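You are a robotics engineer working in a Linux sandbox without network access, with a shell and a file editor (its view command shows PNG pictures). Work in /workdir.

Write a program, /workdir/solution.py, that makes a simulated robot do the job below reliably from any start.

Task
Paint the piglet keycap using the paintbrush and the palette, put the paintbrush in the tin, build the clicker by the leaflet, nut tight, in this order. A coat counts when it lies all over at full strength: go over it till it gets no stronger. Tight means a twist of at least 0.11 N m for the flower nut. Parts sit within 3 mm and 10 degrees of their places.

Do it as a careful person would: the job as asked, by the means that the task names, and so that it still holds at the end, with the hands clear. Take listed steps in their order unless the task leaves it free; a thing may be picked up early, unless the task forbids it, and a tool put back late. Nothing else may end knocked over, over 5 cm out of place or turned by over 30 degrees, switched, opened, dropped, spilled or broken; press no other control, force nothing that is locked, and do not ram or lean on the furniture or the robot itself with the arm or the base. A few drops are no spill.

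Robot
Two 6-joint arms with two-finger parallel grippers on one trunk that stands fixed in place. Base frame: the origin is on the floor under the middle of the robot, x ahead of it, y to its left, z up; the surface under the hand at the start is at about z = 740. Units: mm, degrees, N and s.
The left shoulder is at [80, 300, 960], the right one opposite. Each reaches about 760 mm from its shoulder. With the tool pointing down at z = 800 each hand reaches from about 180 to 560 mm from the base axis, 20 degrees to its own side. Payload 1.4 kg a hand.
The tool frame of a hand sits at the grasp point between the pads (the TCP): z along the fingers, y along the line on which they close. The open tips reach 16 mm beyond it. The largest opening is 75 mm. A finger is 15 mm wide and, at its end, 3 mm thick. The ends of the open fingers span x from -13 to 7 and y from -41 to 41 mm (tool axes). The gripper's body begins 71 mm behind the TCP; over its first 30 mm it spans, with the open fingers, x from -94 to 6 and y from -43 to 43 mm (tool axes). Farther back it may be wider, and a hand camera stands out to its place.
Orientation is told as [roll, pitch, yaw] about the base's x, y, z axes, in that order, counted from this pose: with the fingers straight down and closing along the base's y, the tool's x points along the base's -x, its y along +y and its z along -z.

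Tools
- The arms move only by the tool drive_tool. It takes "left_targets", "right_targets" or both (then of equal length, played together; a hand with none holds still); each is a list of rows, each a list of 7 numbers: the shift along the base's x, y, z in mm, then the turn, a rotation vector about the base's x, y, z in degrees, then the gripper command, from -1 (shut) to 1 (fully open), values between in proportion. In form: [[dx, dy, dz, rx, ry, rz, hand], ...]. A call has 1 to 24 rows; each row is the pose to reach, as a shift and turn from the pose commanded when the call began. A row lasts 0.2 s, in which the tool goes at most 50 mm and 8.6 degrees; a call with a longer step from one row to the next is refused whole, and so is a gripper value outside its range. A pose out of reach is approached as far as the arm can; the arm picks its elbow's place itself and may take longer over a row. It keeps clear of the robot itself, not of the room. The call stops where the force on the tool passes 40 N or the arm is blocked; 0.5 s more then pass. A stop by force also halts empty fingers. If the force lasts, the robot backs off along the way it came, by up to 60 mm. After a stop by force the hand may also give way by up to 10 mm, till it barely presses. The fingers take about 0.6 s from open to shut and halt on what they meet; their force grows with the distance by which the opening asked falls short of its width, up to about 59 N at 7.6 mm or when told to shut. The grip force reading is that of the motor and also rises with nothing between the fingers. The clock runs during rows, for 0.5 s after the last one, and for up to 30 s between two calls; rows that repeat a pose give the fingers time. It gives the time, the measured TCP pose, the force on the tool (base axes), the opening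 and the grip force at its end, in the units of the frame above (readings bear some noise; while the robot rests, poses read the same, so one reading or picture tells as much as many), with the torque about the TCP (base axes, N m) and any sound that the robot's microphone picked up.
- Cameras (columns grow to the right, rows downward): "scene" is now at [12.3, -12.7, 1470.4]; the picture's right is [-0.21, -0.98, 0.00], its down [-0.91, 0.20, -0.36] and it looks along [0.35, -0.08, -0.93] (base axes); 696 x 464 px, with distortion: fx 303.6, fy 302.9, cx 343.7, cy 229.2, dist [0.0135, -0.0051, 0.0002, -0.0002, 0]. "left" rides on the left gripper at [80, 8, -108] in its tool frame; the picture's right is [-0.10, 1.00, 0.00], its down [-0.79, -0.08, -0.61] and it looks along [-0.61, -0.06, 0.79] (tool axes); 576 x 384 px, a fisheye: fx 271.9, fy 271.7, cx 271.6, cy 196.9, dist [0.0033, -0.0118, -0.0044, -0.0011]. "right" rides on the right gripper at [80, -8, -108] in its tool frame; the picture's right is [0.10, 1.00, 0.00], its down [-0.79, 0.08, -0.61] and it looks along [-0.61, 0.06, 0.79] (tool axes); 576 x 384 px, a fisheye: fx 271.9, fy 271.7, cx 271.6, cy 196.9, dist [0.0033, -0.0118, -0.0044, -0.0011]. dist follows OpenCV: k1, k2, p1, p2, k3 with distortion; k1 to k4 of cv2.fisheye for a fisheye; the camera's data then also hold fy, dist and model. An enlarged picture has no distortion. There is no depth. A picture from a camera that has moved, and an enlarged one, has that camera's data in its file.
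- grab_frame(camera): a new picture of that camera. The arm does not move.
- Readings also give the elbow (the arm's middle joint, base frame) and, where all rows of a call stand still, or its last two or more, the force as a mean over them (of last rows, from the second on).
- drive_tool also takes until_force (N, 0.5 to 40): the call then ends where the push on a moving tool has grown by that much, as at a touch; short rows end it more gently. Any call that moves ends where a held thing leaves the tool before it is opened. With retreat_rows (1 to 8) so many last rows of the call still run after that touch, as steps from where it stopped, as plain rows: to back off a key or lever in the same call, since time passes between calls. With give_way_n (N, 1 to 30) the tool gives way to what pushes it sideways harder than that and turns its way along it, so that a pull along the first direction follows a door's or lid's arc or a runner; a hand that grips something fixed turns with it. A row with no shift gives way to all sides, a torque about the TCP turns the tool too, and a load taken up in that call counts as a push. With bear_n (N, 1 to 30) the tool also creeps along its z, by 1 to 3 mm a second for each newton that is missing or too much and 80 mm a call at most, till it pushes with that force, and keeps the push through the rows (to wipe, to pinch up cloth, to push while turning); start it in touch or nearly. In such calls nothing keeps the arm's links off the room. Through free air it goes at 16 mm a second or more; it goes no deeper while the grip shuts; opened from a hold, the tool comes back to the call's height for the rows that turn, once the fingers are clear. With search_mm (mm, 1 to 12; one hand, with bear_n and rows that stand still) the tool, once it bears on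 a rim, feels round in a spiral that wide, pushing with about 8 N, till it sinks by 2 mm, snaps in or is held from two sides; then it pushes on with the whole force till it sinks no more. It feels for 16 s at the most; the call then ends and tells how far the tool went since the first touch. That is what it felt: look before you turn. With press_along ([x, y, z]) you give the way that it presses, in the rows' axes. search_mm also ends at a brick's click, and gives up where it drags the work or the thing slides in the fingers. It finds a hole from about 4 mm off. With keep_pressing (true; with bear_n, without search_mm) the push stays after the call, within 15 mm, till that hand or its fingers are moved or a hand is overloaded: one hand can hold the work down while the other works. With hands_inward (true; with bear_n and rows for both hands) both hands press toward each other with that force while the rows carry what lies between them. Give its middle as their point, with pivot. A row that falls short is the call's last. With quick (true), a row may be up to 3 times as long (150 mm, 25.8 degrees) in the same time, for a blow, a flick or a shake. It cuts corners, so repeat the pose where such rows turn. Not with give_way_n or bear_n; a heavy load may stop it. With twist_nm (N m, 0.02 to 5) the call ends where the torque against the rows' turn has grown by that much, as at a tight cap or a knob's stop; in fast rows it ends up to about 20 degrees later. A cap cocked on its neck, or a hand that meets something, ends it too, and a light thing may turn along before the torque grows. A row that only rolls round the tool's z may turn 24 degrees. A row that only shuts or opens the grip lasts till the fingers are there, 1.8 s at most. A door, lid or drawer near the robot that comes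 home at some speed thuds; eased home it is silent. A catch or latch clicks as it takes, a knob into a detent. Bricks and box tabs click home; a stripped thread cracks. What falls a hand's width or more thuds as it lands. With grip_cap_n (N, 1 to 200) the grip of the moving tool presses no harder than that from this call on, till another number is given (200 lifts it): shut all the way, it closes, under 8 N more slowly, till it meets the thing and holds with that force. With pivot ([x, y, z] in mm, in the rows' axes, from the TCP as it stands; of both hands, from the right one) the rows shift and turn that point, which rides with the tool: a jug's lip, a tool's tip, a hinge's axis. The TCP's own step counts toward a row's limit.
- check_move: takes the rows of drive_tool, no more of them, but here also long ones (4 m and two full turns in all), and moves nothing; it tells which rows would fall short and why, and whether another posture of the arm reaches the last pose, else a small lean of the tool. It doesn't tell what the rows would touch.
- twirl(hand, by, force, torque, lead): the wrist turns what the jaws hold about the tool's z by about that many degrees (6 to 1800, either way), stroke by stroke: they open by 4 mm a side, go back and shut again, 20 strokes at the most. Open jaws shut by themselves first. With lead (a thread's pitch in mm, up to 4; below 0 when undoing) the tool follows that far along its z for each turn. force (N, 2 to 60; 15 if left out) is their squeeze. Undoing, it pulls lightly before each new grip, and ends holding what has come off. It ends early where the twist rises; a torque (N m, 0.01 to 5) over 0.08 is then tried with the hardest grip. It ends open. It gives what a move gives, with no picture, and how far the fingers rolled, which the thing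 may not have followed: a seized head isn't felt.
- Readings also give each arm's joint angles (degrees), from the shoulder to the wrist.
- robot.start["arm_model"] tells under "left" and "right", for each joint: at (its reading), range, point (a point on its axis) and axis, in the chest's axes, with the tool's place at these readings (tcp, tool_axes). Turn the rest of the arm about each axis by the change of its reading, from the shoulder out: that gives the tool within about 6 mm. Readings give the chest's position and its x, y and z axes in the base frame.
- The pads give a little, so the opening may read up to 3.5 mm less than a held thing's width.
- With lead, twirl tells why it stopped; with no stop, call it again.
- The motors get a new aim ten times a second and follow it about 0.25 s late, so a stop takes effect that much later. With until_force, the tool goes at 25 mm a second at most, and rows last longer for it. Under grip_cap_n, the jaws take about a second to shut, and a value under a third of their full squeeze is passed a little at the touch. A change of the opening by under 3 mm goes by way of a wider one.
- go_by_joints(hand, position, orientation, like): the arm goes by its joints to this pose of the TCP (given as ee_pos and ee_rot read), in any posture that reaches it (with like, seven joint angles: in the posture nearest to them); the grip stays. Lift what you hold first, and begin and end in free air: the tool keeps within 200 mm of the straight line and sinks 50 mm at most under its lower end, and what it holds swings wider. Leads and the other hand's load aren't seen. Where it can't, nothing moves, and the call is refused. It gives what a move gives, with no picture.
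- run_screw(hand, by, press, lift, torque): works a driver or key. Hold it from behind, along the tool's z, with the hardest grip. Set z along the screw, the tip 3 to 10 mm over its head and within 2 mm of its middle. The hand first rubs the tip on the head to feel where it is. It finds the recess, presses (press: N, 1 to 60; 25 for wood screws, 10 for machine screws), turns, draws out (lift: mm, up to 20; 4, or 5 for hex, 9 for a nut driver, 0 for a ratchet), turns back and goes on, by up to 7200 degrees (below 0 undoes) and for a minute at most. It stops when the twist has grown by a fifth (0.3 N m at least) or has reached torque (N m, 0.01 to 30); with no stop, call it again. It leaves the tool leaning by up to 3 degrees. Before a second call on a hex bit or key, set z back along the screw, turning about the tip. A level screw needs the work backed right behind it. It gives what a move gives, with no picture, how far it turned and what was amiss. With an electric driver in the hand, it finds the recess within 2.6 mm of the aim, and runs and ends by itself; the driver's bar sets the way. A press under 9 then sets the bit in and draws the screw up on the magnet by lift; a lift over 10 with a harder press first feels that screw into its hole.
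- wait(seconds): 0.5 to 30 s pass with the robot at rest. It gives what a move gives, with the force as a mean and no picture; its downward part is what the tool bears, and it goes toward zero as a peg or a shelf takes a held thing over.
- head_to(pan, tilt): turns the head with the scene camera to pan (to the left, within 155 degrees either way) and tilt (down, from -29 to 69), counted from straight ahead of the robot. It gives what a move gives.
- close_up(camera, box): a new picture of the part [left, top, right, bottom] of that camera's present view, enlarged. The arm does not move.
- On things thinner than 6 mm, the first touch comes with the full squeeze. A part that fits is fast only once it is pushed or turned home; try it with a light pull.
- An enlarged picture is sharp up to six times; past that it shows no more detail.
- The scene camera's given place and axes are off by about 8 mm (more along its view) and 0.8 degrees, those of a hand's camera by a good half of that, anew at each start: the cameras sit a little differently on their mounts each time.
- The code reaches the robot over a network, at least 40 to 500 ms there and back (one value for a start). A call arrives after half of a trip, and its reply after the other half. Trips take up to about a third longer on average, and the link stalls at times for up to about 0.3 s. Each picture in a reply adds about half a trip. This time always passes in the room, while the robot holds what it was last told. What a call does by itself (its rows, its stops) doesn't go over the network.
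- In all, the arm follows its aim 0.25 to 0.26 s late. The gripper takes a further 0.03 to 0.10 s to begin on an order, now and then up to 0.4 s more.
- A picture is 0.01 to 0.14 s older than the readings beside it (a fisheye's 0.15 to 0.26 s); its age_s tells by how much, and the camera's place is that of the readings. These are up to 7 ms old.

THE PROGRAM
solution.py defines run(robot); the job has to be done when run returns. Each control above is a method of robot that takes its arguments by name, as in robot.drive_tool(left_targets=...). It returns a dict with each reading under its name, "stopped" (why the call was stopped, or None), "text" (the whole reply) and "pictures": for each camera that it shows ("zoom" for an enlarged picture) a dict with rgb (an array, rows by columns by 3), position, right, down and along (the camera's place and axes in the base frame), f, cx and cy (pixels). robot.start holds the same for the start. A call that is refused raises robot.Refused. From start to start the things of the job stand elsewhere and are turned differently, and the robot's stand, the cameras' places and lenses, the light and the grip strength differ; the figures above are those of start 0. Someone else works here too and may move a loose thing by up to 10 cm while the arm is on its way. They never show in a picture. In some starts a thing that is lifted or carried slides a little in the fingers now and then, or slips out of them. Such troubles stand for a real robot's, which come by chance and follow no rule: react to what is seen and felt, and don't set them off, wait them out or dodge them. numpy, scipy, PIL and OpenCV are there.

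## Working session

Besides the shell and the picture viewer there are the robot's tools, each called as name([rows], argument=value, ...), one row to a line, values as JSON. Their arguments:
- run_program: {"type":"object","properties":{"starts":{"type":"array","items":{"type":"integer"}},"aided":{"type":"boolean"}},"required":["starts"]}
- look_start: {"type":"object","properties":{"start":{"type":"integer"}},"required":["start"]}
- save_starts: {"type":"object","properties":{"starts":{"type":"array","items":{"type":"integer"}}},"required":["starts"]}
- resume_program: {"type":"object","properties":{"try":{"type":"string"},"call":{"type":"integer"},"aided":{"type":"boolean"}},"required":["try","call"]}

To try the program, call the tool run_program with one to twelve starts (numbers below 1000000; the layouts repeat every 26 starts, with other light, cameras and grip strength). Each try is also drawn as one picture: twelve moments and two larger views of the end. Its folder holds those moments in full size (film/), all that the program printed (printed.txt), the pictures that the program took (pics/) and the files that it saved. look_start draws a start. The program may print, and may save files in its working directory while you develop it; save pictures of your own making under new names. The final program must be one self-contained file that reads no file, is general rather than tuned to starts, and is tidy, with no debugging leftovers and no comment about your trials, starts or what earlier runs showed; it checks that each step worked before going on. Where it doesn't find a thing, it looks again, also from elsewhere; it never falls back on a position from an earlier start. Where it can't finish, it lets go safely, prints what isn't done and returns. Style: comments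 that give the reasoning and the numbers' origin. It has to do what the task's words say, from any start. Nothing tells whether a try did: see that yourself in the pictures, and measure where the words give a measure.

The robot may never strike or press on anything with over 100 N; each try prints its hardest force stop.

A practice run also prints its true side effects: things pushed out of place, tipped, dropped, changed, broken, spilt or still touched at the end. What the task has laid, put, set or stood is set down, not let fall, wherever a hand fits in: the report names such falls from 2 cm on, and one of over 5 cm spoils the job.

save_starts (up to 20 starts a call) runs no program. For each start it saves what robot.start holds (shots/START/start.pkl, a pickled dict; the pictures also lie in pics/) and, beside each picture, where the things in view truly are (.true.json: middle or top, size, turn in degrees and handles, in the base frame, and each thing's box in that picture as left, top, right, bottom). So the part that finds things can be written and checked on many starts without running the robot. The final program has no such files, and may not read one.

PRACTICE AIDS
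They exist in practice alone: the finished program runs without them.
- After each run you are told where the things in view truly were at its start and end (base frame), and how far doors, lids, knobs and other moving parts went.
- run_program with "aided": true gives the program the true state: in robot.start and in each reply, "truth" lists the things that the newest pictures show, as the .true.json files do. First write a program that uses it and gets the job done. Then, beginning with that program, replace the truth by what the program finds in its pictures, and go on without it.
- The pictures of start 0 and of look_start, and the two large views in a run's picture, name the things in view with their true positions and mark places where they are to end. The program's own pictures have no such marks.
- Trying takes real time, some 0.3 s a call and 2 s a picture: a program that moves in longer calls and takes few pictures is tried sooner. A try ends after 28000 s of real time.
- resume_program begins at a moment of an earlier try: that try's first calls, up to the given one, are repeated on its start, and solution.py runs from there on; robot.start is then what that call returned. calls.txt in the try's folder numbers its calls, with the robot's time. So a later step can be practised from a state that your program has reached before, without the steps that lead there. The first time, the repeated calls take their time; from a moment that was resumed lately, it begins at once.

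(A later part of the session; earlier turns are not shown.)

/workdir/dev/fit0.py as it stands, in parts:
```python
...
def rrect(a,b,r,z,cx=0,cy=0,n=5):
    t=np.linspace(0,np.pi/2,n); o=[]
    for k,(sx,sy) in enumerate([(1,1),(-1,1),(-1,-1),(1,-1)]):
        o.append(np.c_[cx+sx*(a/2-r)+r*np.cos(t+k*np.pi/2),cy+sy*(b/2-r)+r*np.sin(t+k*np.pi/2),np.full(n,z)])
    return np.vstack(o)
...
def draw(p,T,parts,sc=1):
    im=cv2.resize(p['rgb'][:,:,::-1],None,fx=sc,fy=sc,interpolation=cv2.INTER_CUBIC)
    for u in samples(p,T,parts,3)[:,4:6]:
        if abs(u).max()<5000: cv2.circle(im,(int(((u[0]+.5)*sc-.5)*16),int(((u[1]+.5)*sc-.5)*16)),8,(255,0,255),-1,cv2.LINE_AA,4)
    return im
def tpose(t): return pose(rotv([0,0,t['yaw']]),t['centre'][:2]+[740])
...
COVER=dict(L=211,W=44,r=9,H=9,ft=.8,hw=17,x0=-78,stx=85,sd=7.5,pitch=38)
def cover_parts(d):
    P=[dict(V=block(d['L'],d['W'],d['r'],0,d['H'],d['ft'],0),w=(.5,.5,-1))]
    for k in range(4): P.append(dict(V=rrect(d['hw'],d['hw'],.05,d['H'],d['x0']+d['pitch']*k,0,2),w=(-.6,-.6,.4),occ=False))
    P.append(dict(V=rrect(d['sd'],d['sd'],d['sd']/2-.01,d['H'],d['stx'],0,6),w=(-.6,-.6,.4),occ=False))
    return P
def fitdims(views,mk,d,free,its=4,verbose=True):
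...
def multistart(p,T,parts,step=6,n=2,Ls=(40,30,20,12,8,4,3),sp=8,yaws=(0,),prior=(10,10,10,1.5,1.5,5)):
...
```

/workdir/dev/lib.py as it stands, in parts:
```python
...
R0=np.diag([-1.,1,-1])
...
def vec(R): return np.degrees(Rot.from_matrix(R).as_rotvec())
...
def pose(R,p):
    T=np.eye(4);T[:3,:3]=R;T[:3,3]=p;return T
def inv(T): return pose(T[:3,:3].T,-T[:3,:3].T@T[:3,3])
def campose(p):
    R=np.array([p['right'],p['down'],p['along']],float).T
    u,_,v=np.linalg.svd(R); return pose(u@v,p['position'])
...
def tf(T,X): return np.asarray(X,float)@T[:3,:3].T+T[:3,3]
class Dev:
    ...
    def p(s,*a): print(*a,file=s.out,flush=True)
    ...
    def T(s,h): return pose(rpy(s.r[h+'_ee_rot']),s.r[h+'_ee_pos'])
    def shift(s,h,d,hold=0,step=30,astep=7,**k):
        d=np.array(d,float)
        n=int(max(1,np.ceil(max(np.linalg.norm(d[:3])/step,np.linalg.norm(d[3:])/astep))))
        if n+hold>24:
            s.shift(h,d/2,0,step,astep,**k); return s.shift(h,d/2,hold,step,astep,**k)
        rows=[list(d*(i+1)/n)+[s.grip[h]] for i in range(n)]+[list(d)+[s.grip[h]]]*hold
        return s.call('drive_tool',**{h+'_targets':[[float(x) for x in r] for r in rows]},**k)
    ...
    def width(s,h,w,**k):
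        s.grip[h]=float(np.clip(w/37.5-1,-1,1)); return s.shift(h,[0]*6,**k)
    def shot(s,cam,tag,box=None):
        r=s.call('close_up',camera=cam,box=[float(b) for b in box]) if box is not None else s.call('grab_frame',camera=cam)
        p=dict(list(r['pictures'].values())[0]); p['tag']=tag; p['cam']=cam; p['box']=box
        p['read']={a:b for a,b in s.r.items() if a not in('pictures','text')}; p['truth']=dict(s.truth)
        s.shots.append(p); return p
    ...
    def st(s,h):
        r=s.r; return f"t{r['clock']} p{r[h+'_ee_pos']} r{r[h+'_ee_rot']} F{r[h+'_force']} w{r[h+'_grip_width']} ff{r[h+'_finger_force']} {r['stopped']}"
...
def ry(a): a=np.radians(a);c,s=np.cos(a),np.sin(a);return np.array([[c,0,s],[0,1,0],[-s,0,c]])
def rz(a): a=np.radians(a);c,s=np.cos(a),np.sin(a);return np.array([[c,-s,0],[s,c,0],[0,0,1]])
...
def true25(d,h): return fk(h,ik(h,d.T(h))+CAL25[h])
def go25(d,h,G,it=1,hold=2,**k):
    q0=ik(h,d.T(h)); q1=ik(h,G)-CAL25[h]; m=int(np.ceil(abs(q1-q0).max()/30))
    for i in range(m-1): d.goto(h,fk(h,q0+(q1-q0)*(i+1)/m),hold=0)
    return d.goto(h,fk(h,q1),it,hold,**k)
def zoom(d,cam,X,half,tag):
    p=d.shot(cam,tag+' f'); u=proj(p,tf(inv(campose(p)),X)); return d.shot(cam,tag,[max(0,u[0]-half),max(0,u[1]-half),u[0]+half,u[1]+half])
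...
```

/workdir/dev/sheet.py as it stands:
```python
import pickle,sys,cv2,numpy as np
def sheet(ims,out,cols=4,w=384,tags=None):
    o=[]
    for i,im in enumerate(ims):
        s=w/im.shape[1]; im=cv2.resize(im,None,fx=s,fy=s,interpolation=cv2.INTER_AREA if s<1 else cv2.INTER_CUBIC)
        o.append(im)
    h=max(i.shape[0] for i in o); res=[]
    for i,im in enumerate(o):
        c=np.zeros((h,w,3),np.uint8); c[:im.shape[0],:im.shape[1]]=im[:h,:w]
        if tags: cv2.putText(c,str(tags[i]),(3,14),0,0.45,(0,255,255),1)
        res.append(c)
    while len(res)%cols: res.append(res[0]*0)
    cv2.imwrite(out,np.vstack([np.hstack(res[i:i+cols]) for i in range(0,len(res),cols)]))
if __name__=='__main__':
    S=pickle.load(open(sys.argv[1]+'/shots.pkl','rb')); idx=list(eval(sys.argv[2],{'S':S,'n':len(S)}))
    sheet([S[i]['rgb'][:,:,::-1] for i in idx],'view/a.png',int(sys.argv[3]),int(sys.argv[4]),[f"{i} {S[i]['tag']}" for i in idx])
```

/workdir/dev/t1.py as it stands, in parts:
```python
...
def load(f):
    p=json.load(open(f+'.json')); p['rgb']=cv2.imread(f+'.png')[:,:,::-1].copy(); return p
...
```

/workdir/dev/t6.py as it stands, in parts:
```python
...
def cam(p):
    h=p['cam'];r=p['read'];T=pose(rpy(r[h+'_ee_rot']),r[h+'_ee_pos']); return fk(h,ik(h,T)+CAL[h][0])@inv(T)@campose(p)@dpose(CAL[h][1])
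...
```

run_program(starts=[25], aided=true)

```text
start 25: the program crashed; ended at 27 s after 26 calls; force stops 0; side effects: ck brush is still touched; picture: runs/008_start25/film.png
truly, at the start (base frame, mm): paintbrush middle [385.0, -336.0, 762.0], turned 28.0 degrees; piglet keycap middle [383.0, 106.0, 747.0], turned -23.0 degrees; palette middle [410.0, -93.0, 745.0], turned -26.0 degrees; tin top [267.0, -255.0, 744.0], turned -94.0 degrees; clicker base middle [306.0, 28.0, 759.0], turned -169.0 degrees; clicker cover middle [473.0, 226.0, 744.0], turned -80.0 degrees; flower nut middle [343.0, 368.0, 747.0], turned -42.0 degrees; hen keycap middle [350.0, 240.0, 747.0], turned 10.0 degrees; cow keycap middle [361.0, 183.0, 747.0], turned -88.0 degrees; panda keycap middle [299.0, 140.0, 747.0], turned 128.0 degrees; brush rest middle [387.0, -340.0, 752.0], turned -62.0 degrees; tin middle [267.0, -255.0, 749.0], turned -94.0 degrees; first switch stem middle [383.0, 42.0, 774.0], slid to -0.0 (shut 0.0, open 3.0); second switch stem middle [345.0, 35.0, 774.0], slid to -0.0 (shut 0.0, open 3.0); third switch stem middle [308.0, 28.0, 774.0], slid to -0.0 (shut 0.0, open 3.0); fourth switch stem middle [271.0, 21.0, 774.0], slid to -0.0 (shut 0.0, open 3.0)
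truly, at the end (base frame, mm): paintbrush middle [408.0, -138.0, 893.0], turned 56.0 degrees; piglet keycap middle [383.0, 106.0, 747.0], turned -23.0 degrees; palette middle [410.0, -93.0, 745.0], turned -26.0 degrees; tin top [267.0, -255.0, 744.0], turned -94.0 degrees; clicker base middle [306.0, 28.0, 759.0], turned -169.0 degrees; clicker cover middle [473.0, 226.0, 744.0], turned -80.0 degrees; flower nut middle [343.0, 368.0, 747.0], turned -42.0 degrees; hen keycap middle [350.0, 240.0, 747.0], turned 10.0 degrees; cow keycap middle [361.0, 183.0, 747.0], turned -88.0 degrees; panda keycap middle [299.0, 140.0, 747.0], turned 128.0 degrees; first switch stem middle [383.0, 42.0, 774.0], slid to -0.0 (shut 0.0, open 3.0); second switch stem middle [345.0, 35.0, 774.0], slid to -0.0 (shut 0.0, open 3.0); third switch stem middle [308.0, 28.0, 774.0], slid to -0.0 (shut 0.0, open 3.0); fourth switch stem middle [271.0, 21.0, 774.0], slid to -0.0 (shut 0.0, open 3.0); tin middle [267.0, -255.0, 749.0], turned -94.0 degrees; leaflet middle [635.0, -25.0, 873.0], turned -90.0 degrees
truly, parts that move: first switch stem slides from 0 (shut) to 3 (open) mm: -0 at the start, -0 to -0 on the way, -0 at the end; second switch stem slides from 0 (shut) to 3 (open) mm: -0 at the start, -0 to -0 on the way, -0 at the end; third switch stem slides from 0 (shut) to 3 (open) mm: -0 at the start, -0 to -0 on the way, -0 at the end; fourth switch stem slides from 0 (shut) to 3 (open) mm: -0 at the start, -0 to -0 on the way, -0 at the end
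Traceback (most recent call last):
  File "solution.py", line 89, in run
    try: body(d)
         ~~~~^^^
  File "solution.py", line 108, in body
    go25(d,h,at(pig+[0,0,810],R2)); A=rz(T['piglet keycap']['yaw'])
    ~~~~^^^^^^^^^^^^^^^^^^^^^^^^^^
  File "solution.py", line 82, in go25
    q0=ik(h,d.T(h)); q1=ik(h,G)-CAL25[h]; m=int(np.ceil(abs(q1-q0).max()/30))
                        ~~~~~~~^~~~~~~~~
TypeError: unsupported operand type(s) for -: 'NoneType' and 'float'
```

```bash
cd /workdir; R=$(ls -d runs/* | tail -1); echo $R; cat $R/log.txt; python3 dev/sheet.py $R '[i for i in range(n) if not S[i]["tag"].endswith(" f")]' 4 400
```

```text
runs/008_start25
[-0.22040355  0.41451879 -0.88294759] [-0.46947156  0.88294759  0.        ] [-19.27800634  52.24724412  90.39450968  58.69498512  18.57278534
 -39.19340139]
t11.3 p[388.5, -325.8, 773.4] r[2.5, 28.2, -62.4] F[-0.6, 0.1, -0.8] w25.9 ff0.1 None
t13.1 p[388.9, -325.8, 774.2] r[2.4, 28.3, -62.5] F[-1.3, 0.7, 1.2] w7.8 ff55.6 None
tip [75.17469889 -0.42089806 46.75399165]
{'name': 'paintbrush', 'centre': [393.0, -331.0, 829.0], 'size': [9.0, 9.0, 200.0], 'yaw': 28.0, 'tilt': 90, 'foot_top_z': [822.0, 836.0]}
dip [380.8 -80.7 759.9] t23.1 p[400.8, -122.4, 837.2] r[1.4, -20.0, -71.7] F[0.8, -0.4, 0.3] w7.8 ff55.9 stopped in row 2 (right hand): the force on the tool changed by as much as was asked; the commanded pose now lies on the row's line, as far along as the tool got
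{'name': 'paintbrush', 'centre': [407.0, -138.0, 836.0], 'size': [9.0, 9.0, 200.0], 'yaw': 56.0, 'tilt': 140, 'foot_top_z': [755.0, 917.0]}
dip [381.3 -81.3 757.8] t25.2 p[401.6, -122.8, 835.1] r[1.1, -20.1, -71.6] F[2.0, 2.8, -1.3] w7.8 ff55.6 None
```

View /workdir/view/a.png

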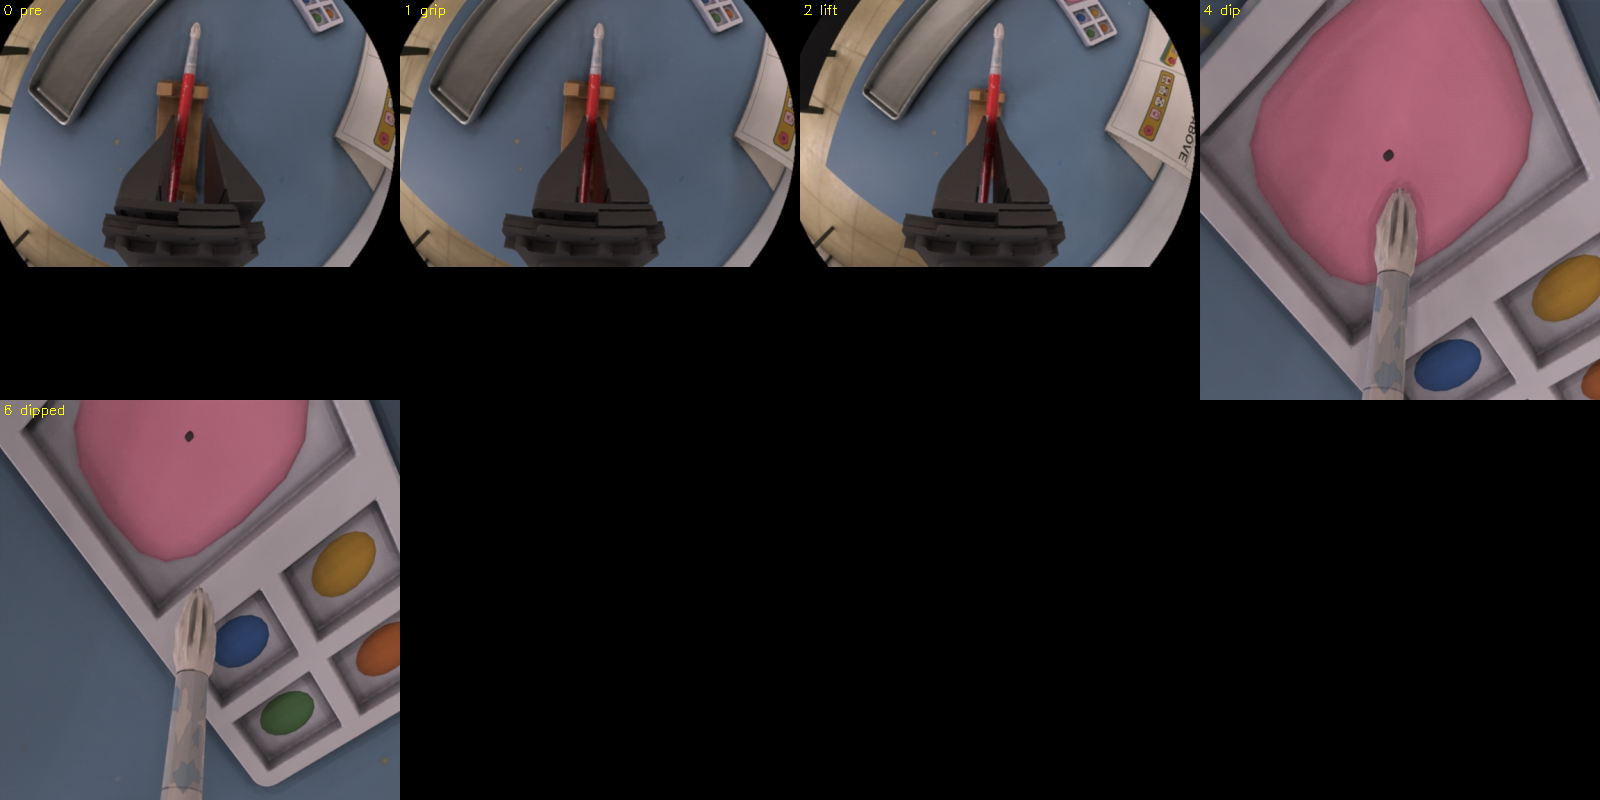

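```bash
cd /workdir; cat > dev/e4.py <<'E'
def body(d):
    h='right'; T=d.truth; b=T['paintbrush']; a=b['yaw']+90; dirn=rz(a)@[1,0,0]; th=28
    R=rz(a-180)@ry(th)@R0; P=np.array(b['centre'])+dirn*12-R[:,2]*7+rz(a)@[0,5,0]
    d.width(h,30); go25(d,h,pose(R,P+[0,0,70])); go25(d,h,pose(R,P+[0,0,25]),2); go25(d,h,pose(R,P),3); d.p(d.st(h))
    d.width(h,0,hold=3); d.p(d.st(h)); G=true25(d,h); tip=np.array([75,0,47.])
    d.shift(h,[0,0,70,0,0,0],2)
    def at(X,R): return pose(R,np.array(X)-R@tip)
    def tipnow():
        d.shot(h,'t f'); b=d.truth['paintbrush']; t=np.radians(b['tilt']); v=rz(b['yaw']+90)@[np.sin(t),0,np.cos(t)]
        X=np.array(b['centre'])+v*97; X[2]=b['foot_top_z'][0]; return X
    def servo(X,it=3):
        for i in range(it): d.shift(h,np.r_[np.array(X)-tipnow(),0,0,0],2)
    pal=T['palette']; pool=np.r_[pal['centre'][:2],0]+rz(pal['yaw'])@[-31,0,0]; pig=np.r_[T['piglet keycap']['centre'][:2],0]
    R1=rz(-70)@ry(-22)@R0; R2=rz(50)@ry(-15)@rz(-90)@ry(-22)@R0
    def dip():
        go25(d,h,at(pool+[0,0,810],R1)); go25(d,h,at(pool+[0,0,765],R1),2); servo(pool+[0,0,755])
        for k in range(6):
            d.shift(h,[0,0,-2.5,0,0,0],2); d.p('dip',np.round(tipnow()),d.truth['paintbrush']['tilt'],d.st(h))
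        zoom(d,h,tf(d.T(h),tip),60,'dip')
        d.shift(h,[6,0,0,0,0,0]); d.shift(h,[-6,0,0,0,0,0])
        d.shift(h,[0,0,70,0,0,0],2); zoom(d,h,tf(d.T(h),tip),60,'dipped')
    dip()
    go25(d,h,at(pig+[0,0,810],R2)); A=rz(T['piglet keycap']['yaw'])
    for k,(y,f) in enumerate([(-9,3),(0,4),(9,5)]):
        go25(d,h,at(pig+A@[-9,y,768],R2),1); servo(pig+A@[-9,y,759])
        for k in range(f):
            d.shift(h,[0,0,-2,0,0,0],2); d.p('down',np.round(A.T@(tipnow()-pig)),d.truth['paintbrush']['tilt'],d.st(h))
        d.shift(h,np.r_[A@[20,0,0],0,0,0],step=3); d.p('stroke',np.round(A.T@(tipnow()-pig)),d.st(h)); zoom(d,h,tf(d.T(h),tip),60,'stroke'); d.p(d.truth['piglet keycap'])
        d.shift(h,[0,0,20,0,0,0],2); zoom(d,h,pig+[0,0,754],60,'after')
E
cat dev/lib.py dev/e4.py > solution.py
```

```text
(no output)
```

run_program(starts=[25], aided=true)

```text
start 25: the program ran to its end; ended at 89 s after 107 calls; force stops 0; side effects: ck brush is still touched; picture: runs/009_start25/film.png
truly, at the start (base frame, mm): paintbrush middle [385.0, -336.0, 762.0], turned 28.0 degrees; piglet keycap middle [383.0, 106.0, 747.0], turned -23.0 degrees; palette middle [410.0, -93.0, 745.0], turned -26.0 degrees; tin top [267.0, -255.0, 744.0], turned -94.0 degrees; clicker base middle [306.0, 28.0, 759.0], turned -169.0 degrees; clicker cover middle [473.0, 226.0, 744.0], turned -80.0 degrees; flower nut middle [343.0, 368.0, 747.0], turned -42.0 degrees; hen keycap middle [350.0, 240.0, 747.0], turned 10.0 degrees; cow keycap middle [361.0, 183.0, 747.0], turned -88.0 degrees; panda keycap middle [299.0, 140.0, 747.0], turned 128.0 degrees; brush rest middle [387.0, -340.0, 752.0], turned -62.0 degrees; tin middle [267.0, -255.0, 749.0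], turned -94.0 degrees; first switch stem middle [383.0, 42.0, 774.0], slid to -0.0 (shut 0.0, open 3.0); second switch stem middle [345.0, 35.0, 774.0], slid to -0.0 (shut 0.0, open 3.0); third switch stem middle [308.0, 28.0, 774.0], slid to -0.0 (shut 0.0, open 3.0); fourth switch stem middle [271.0, 21.0, 774.0], slid to -0.0 (shut 0.0, open 3.0)
truly, at the end (base frame, mm): paintbrush middle [447.0, 73.0, 834.0], turned 57.0 degrees; piglet keycap middle [383.0, 106.0, 747.0], turned -23.0 degrees; palette middle [410.0, -93.0, 745.0], turned -26.0 degrees; tin top [267.0, -255.0, 744.0], turned -94.0 degrees; clicker base middle [306.0, 28.0, 759.0], turned -169.0 degrees; clicker cover middle [473.0, 226.0, 744.0], turned -80.0 degrees; flower nut middle [343.0, 368.0, 747.0], turned -42.0 degrees; hen keycap middle [350.0, 240.0, 747.0], turned 10.0 degrees; cow keycap middle [361.0, 183.0, 747.0], turned -88.0 degrees; panda keycap middle [299.0, 140.0, 747.0], turned 128.0 degrees; first switch stem middle [383.0, 42.0, 774.0], slid to -0.0 (shut 0.0, open 3.0); second switch stem middle [345.0, 35.0, 774.0], slid to -0.0 (shut 0.0, open 3.0); third switch stem middle [308.0, 28.0, 774.0], slid to -0.0 (shut 0.0, open 3.0); fourth switch stem middle [271.0, 21.0, 774.0], slid to -0.0 (shut 0.0, open 3.0); leaflet middle [635.0, -25.0, 873.0], turned -90.0 degrees; tin middle [267.0, -255.0, 749.0], turned -94.0 degrees
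truly, parts that move: first switch stem slides from 0 (shut) to 3 (open) mm: -0 at the start, -0 to -0 on the way, -0 at the end; second switch stem slides from 0 (shut) to 3 (open) mm: -0 at the start, -0 to -0 on the way, -0 at the end; third switch stem slides from 0 (shut) to 3 (open) mm: -0 at the start, -0 to -0 on the way, -0 at the end; fourth switch stem slides from 0 (shut) to 3 (open) mm: -0 at the start, -0 to -0 on the way, -0 at the end
```

```bash
cd /workdir; R=$(ls -d runs/* | tail -1); echo $R; cut -c1-150 $R/log.txt; python3 dev/sheet.py $R '[i for i in range(n) if not S[i]["tag"].endswith(" f")]' 4 400
```

```text
runs/009_start25
t11.4 p[384.8, -327.8, 774.6] r[2.6, 28.1, -62.3] F[-4.8, 2.3, 1.8] w30.2 ff0.0 None
t13.0 p[384.6, -328.0, 774.8] r[2.6, 28.2, -62.4] F[-0.5, 1.3, -0.2] w7.9 ff55.9 None
dip [383. -80. 752.] 140 t27.1 p[403.9, -120.3, 833.4] r[1.8, -19.8, -71.7] F[0.6, -0.7, -0.7] w7.9 ff56.1 None
dip [383. -80. 751.] 140 t28.6 p[404.1, -119.7, 832.6] r[2.0, -19.8, -71.7] F[0.5, -0.1, 0.4] w7.9 ff56.1 None
dip [382. -80. 748.] 140 t30.0 p[403.4, -120.6, 830.0] r[1.9, -19.8, -71.7] F[-0.7, -0.2, 1.1] w7.9 ff56.0 None
dip [383. -80. 747.] 140 t31.4 p[404.0, -120.0, 828.2] r[2.0, -19.7, -71.8] F[-0.2, 0.3, 0.8] w7.9 ff55.8 None
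dip [383. -80. 743.] 140 t32.9 p[404.3, -120.1, 824.6] r[1.9, -19.8, -71.7] F[-0.8, 0.6, 0.4] w7.9 ff55.6 None
dip [383. -80. 741.] 140 t34.3 p[403.7, -120.5, 822.8] r[2.0, -19.8, -71.8] F[-0.3, -0.9, 0.4] w7.9 ff55.4 None
down [-10.  -9. 758.] 137 t48.1 p[413.4, 79.7, 842.3] r[18.6, -18.7, -46.9] F[-0.8, 0.5, 1.1] w7.9 ff56.2 None
down [-10.  -9. 757.] 137 t49.7 p[413.5, 80.0, 841.5] r[18.8, -18.7, -47.0] F[0.5, -1.3, 0.3] w7.9 ff56.0 None
down [-10.  -9. 755.] 137 t51.1 p[413.6, 80.1, 840.0] r[18.7, -18.7, -46.9] F[0.5, -0.5, 1.0] w7.9 ff56.1 None
stroke [  8.  -9. 753.] t53.4 p[430.5, 71.6, 837.9] r[18.5, -18.8, -46.9] F[-2.6, -2.0, -0.3] w7.9 ff55.1 None
{'name': 'piglet keycap', 'centre': [383.0, 106.0, 747.0], 'size': [29.0, 29.0, 14.0], 'yaw': -23.0, 'tilt': 0, 'foot_top_z': [740.0, 754.0]}
down [-10.   0. 756.] 137 t62.4 p[417.2, 87.3, 840.1] r[18.9, -18.5, -47.0] F[-0.3, 0.2, 1.0] w7.9 ff55.8 None
down [ -9.   0. 755.] 137 t63.9 p[417.6, 87.4, 839.1] r[19.1, -18.5, -47.1] F[-1.1, -0.3, -0.4] w7.9 ff56.0 None
down [ -9.   0. 752.] 137 t65.3 p[417.4, 87.5, 837.0] r[19.0, -18.5, -47.1] F[-0.3, -0.9, 0.2] w7.9 ff55.9 None
down [ -9.   0. 752.] 137 t66.8 p[418.0, 87.9, 836.4] r[19.2, -18.5, -47.2] F[0.1, 0.2, 0.3] w7.9 ff56.0 None
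stroke [  9.   1. 749.] t69.0 p[436.0, 79.5, 834.1] r[19.1, -18.9, -47.2] F[-3.0, -2.5, 0.1] w7.9 ff56.2 None
{'name': 'piglet keycap', 'centre': [383.0, 106.0, 747.0], 'size': [29.0, 29.0, 14.0], 'yaw': -23.0, 'tilt': 0, 'foot_top_z': [740.0, 754.0]}
down [-10.   9. 756.] 137 t78.2 p[419.8, 95.9, 840.9] r[18.9, -18.5, -47.0] F[-0.6, -1.4, 0.7] w7.9 ff55.9 None
down [-10.   8. 754.] 137 t79.7 p[419.6, 95.5, 838.6] r[18.9, -18.5, -47.0] F[0.8, 0.3, 0.3] w7.9 ff56.2 None
down [-10.   9. 752.] 137 t81.1 p[420.1, 96.1, 837.1] r[19.1, -18.5, -47.0] F[-0.6, 0.2, 0.7] w7.9 ff55.9 None
down [-10.   8. 749.] 137 t82.6 p[419.3, 95.4, 834.1] r[18.9, -18.5, -46.9] F[-0.8, -0.1, 0.0] w7.9 ff55.6 None
down [-10.   9. 748.] 137 t84.0 p[420.2, 96.2, 832.8] r[19.1, -18.5, -47.0] F[-0.4, 0.3, 0.6] w7.9 ff55.9 None
stroke [  7.  10. 747.] t86.2 p[437.1, 88.2, 831.2] r[19.0, -18.9, -47.2] F[-6.3, -6.5, -0.2] w7.9 ff56.0 None
{'name': 'piglet keycap', 'centre': [383.0, 106.0, 747.0], 'size': [29.0, 29.0, 14.0], 'yaw': -23.0, 'tilt': 0, 'foot_top_z': [740.0, 754.0]}
```

View /workdir/view/a.png

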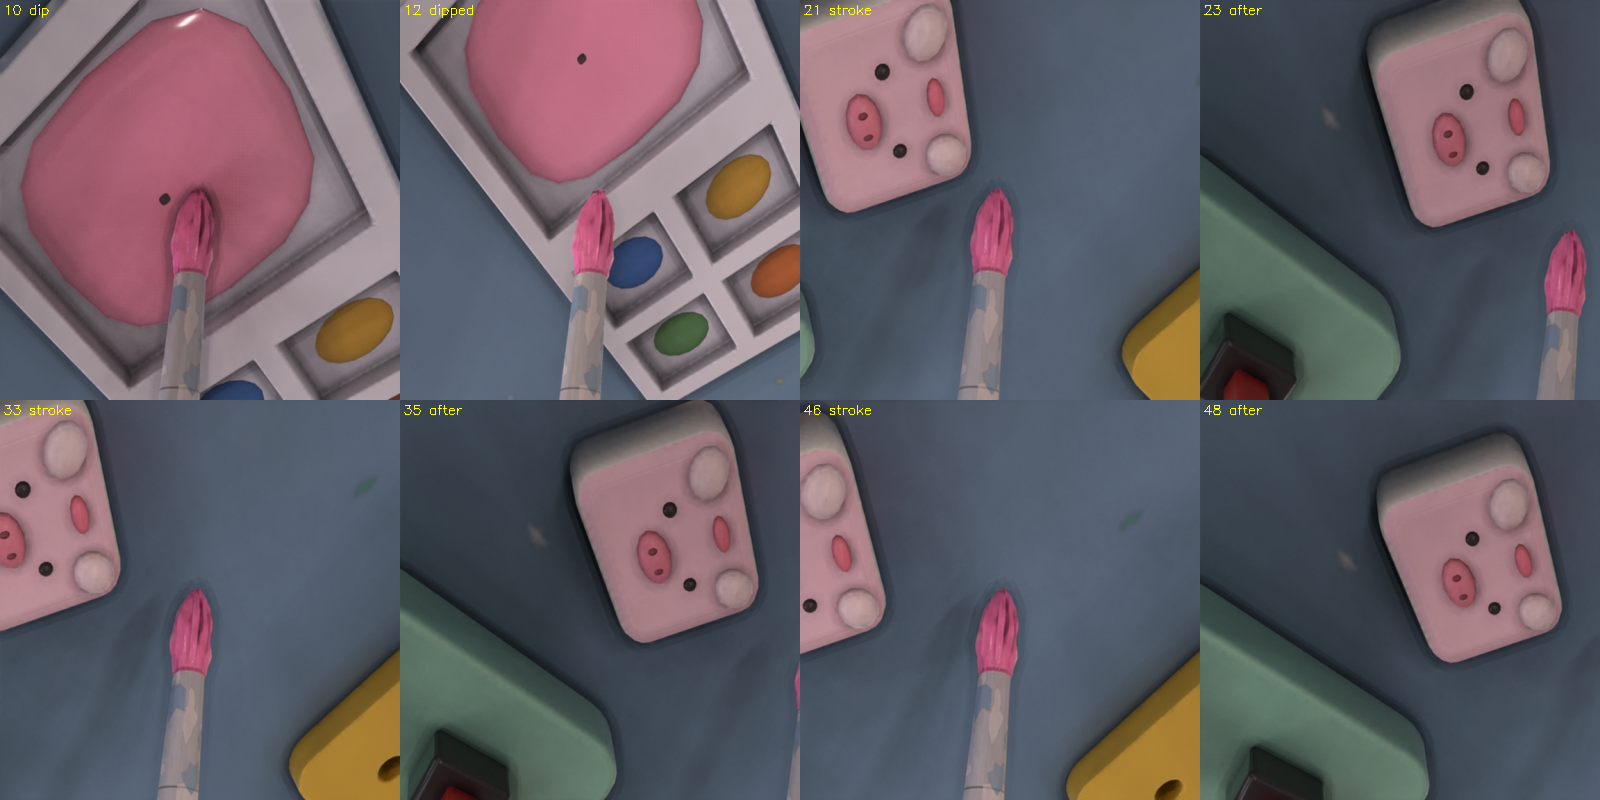

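```bash
cd /workdir
cat > dev/t7.py <<'E'
from t6 import *
np.set_printoptions(suppress=True,precision=1,linewidth=200)
NUT=dict(R=12.3,A=1.2,B=0,H=10,hole=3.3,ft=.3)
def nut(d):
    t=np.linspace(0,2*np.pi,40,endpoint=False); r=13.5+d['A']*(np.cos(5*t)-1)+d['B']*(np.cos(10*t)-1); o=np.c_[r*np.cos(t),r*np.sin(t)]
    return [dict(V=np.vstack([np.c_[o,np.full(40,z)] for z in(0,d['H'])]),w=(1,-.5,-.3)),dict(V=rrect(2*d['hole'],2*d['hole'],d['hole']-.01,d['H']),w=(-1,-.5,-.5))]
W=[[p,multistart(p,inv(cam(p))@tpose(p['truth']['flower nut']),nut(NUT),3,1,yaws=(0,),prior=(10,10,10,.3,.3,10))[1]] for p in S if p['tag']=='flower nut']
d=fitdims(W,nut,NUT,['A','B','hole','H'],8); print(np.array([np.r_[(cam(p)@T)[:3,3],vec((cam(p)@T)[:3,:3])] for p,T in W])); ims=[draw(*W[k],nut(d))[130:450,130:450] for k in range(6)]
sheet(ims,'view/a.png',3,500)
import json
p=json.load(open('runs/003_start3/pics/008_zoom.json')); p['rgb']=cv2.imread('runs/003_start3/pics/008_zoom.png')[:,:,::-1].copy()
T=multistart(p,inv(campose(p))@pose(rz(-86),[351,198,740]),cover_parts(COVER),5,2)[1]
fitdims([[p,T]],cover_parts,COVER,['H','ft','hw','W'],6)
E
python3 dev/t7.py
```

```text
{'R': 12.3, 'A': 1.18, 'B': -0.09, 'H': 9.68, 'hole': 3.31, 'ft': 0.3} [0.1 0.1 0.1 0.1 0.1 0.1]
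[[344.2 367.7 745.9   0.1   0.5 -41.5]
 [342.2 365.  745.8  -0.    0.6 -41.6]
 [340.9 368.2 745.4   0.1   0.2 -41.7]
 [338.  370.1 745.8   0.2   0.8 -41.7]
 [342.4 369.9 746.    0.4   0.8 -41.6]
 [343.8 374.5 746.4   0.2   0.6 -41.4]]
{'L': 211, 'W': 43.95, 'r': 9, 'H': 7.97, 'ft': 0.36, 'hw': 17.62, 'x0': -78, 'stx': 85, 'sd': 7.5, 'pitch': 38} [0.1]
```

View /workdir/view/a.png

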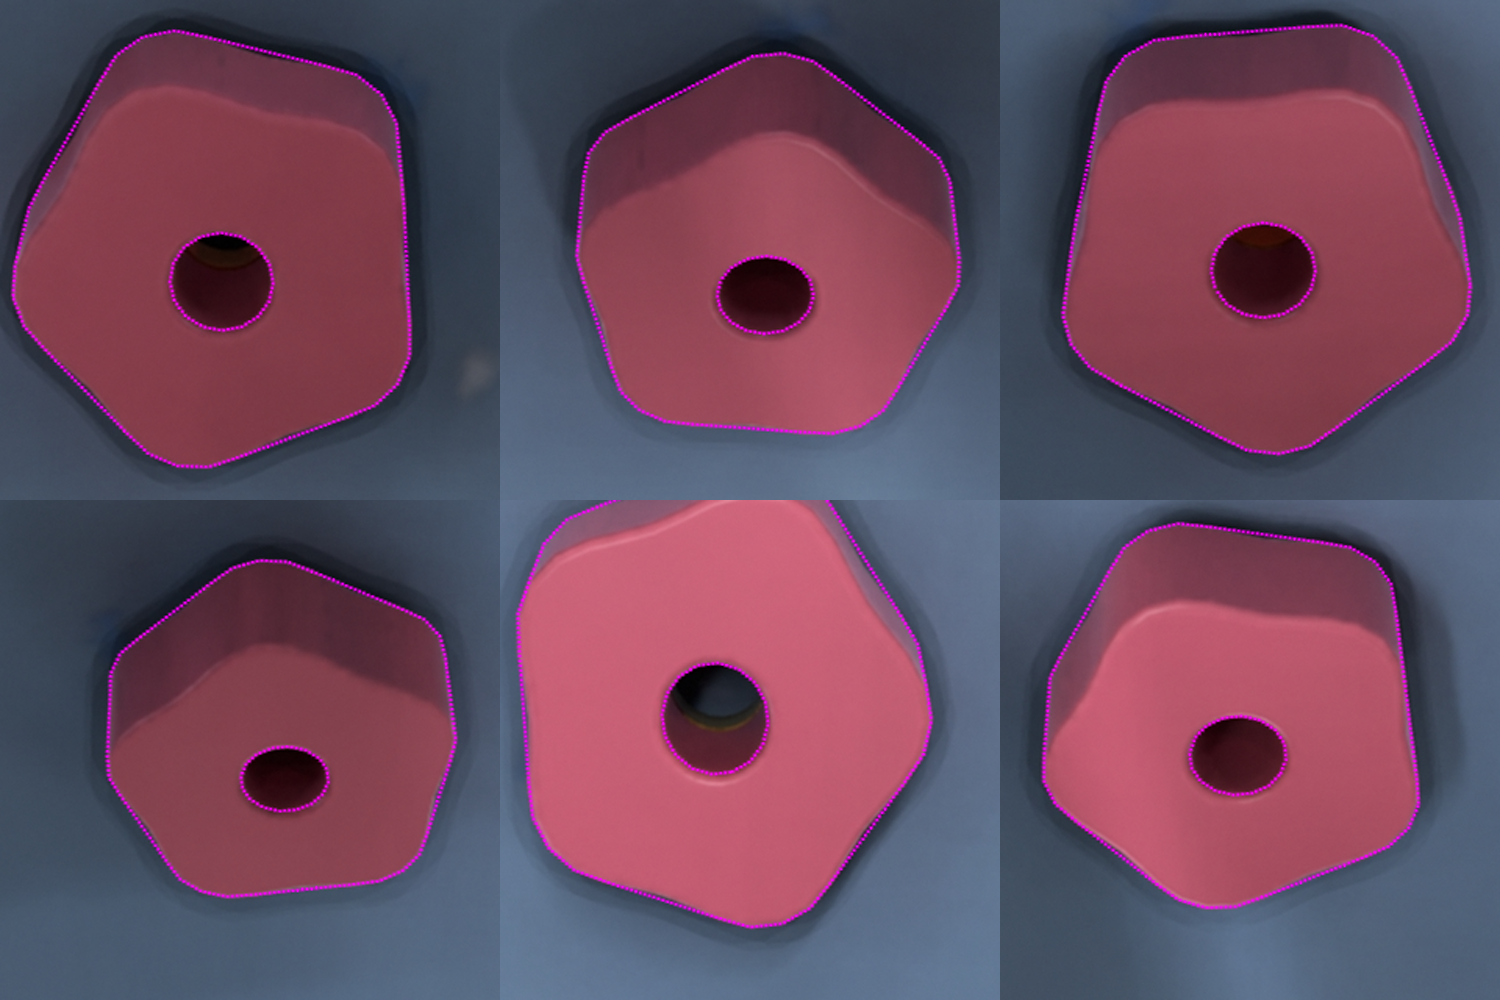

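```bash
cd /workdir; ls; ls dev runs
```

```text
dev
pics
runs
shots
solution.py
start0
view
dev:
caps.pkl
e1.py
e2.py
e3.py
e4.py
fit0.py
lib.py
sheet.py
t1.py
t2.py
t3.py
t4.py
t5.py
t6.py
t7.py
tab.py

runs:
003_start3
004_start3
005_start20
006_start14
006_start25
007_start25
008_start25
009_start25
```

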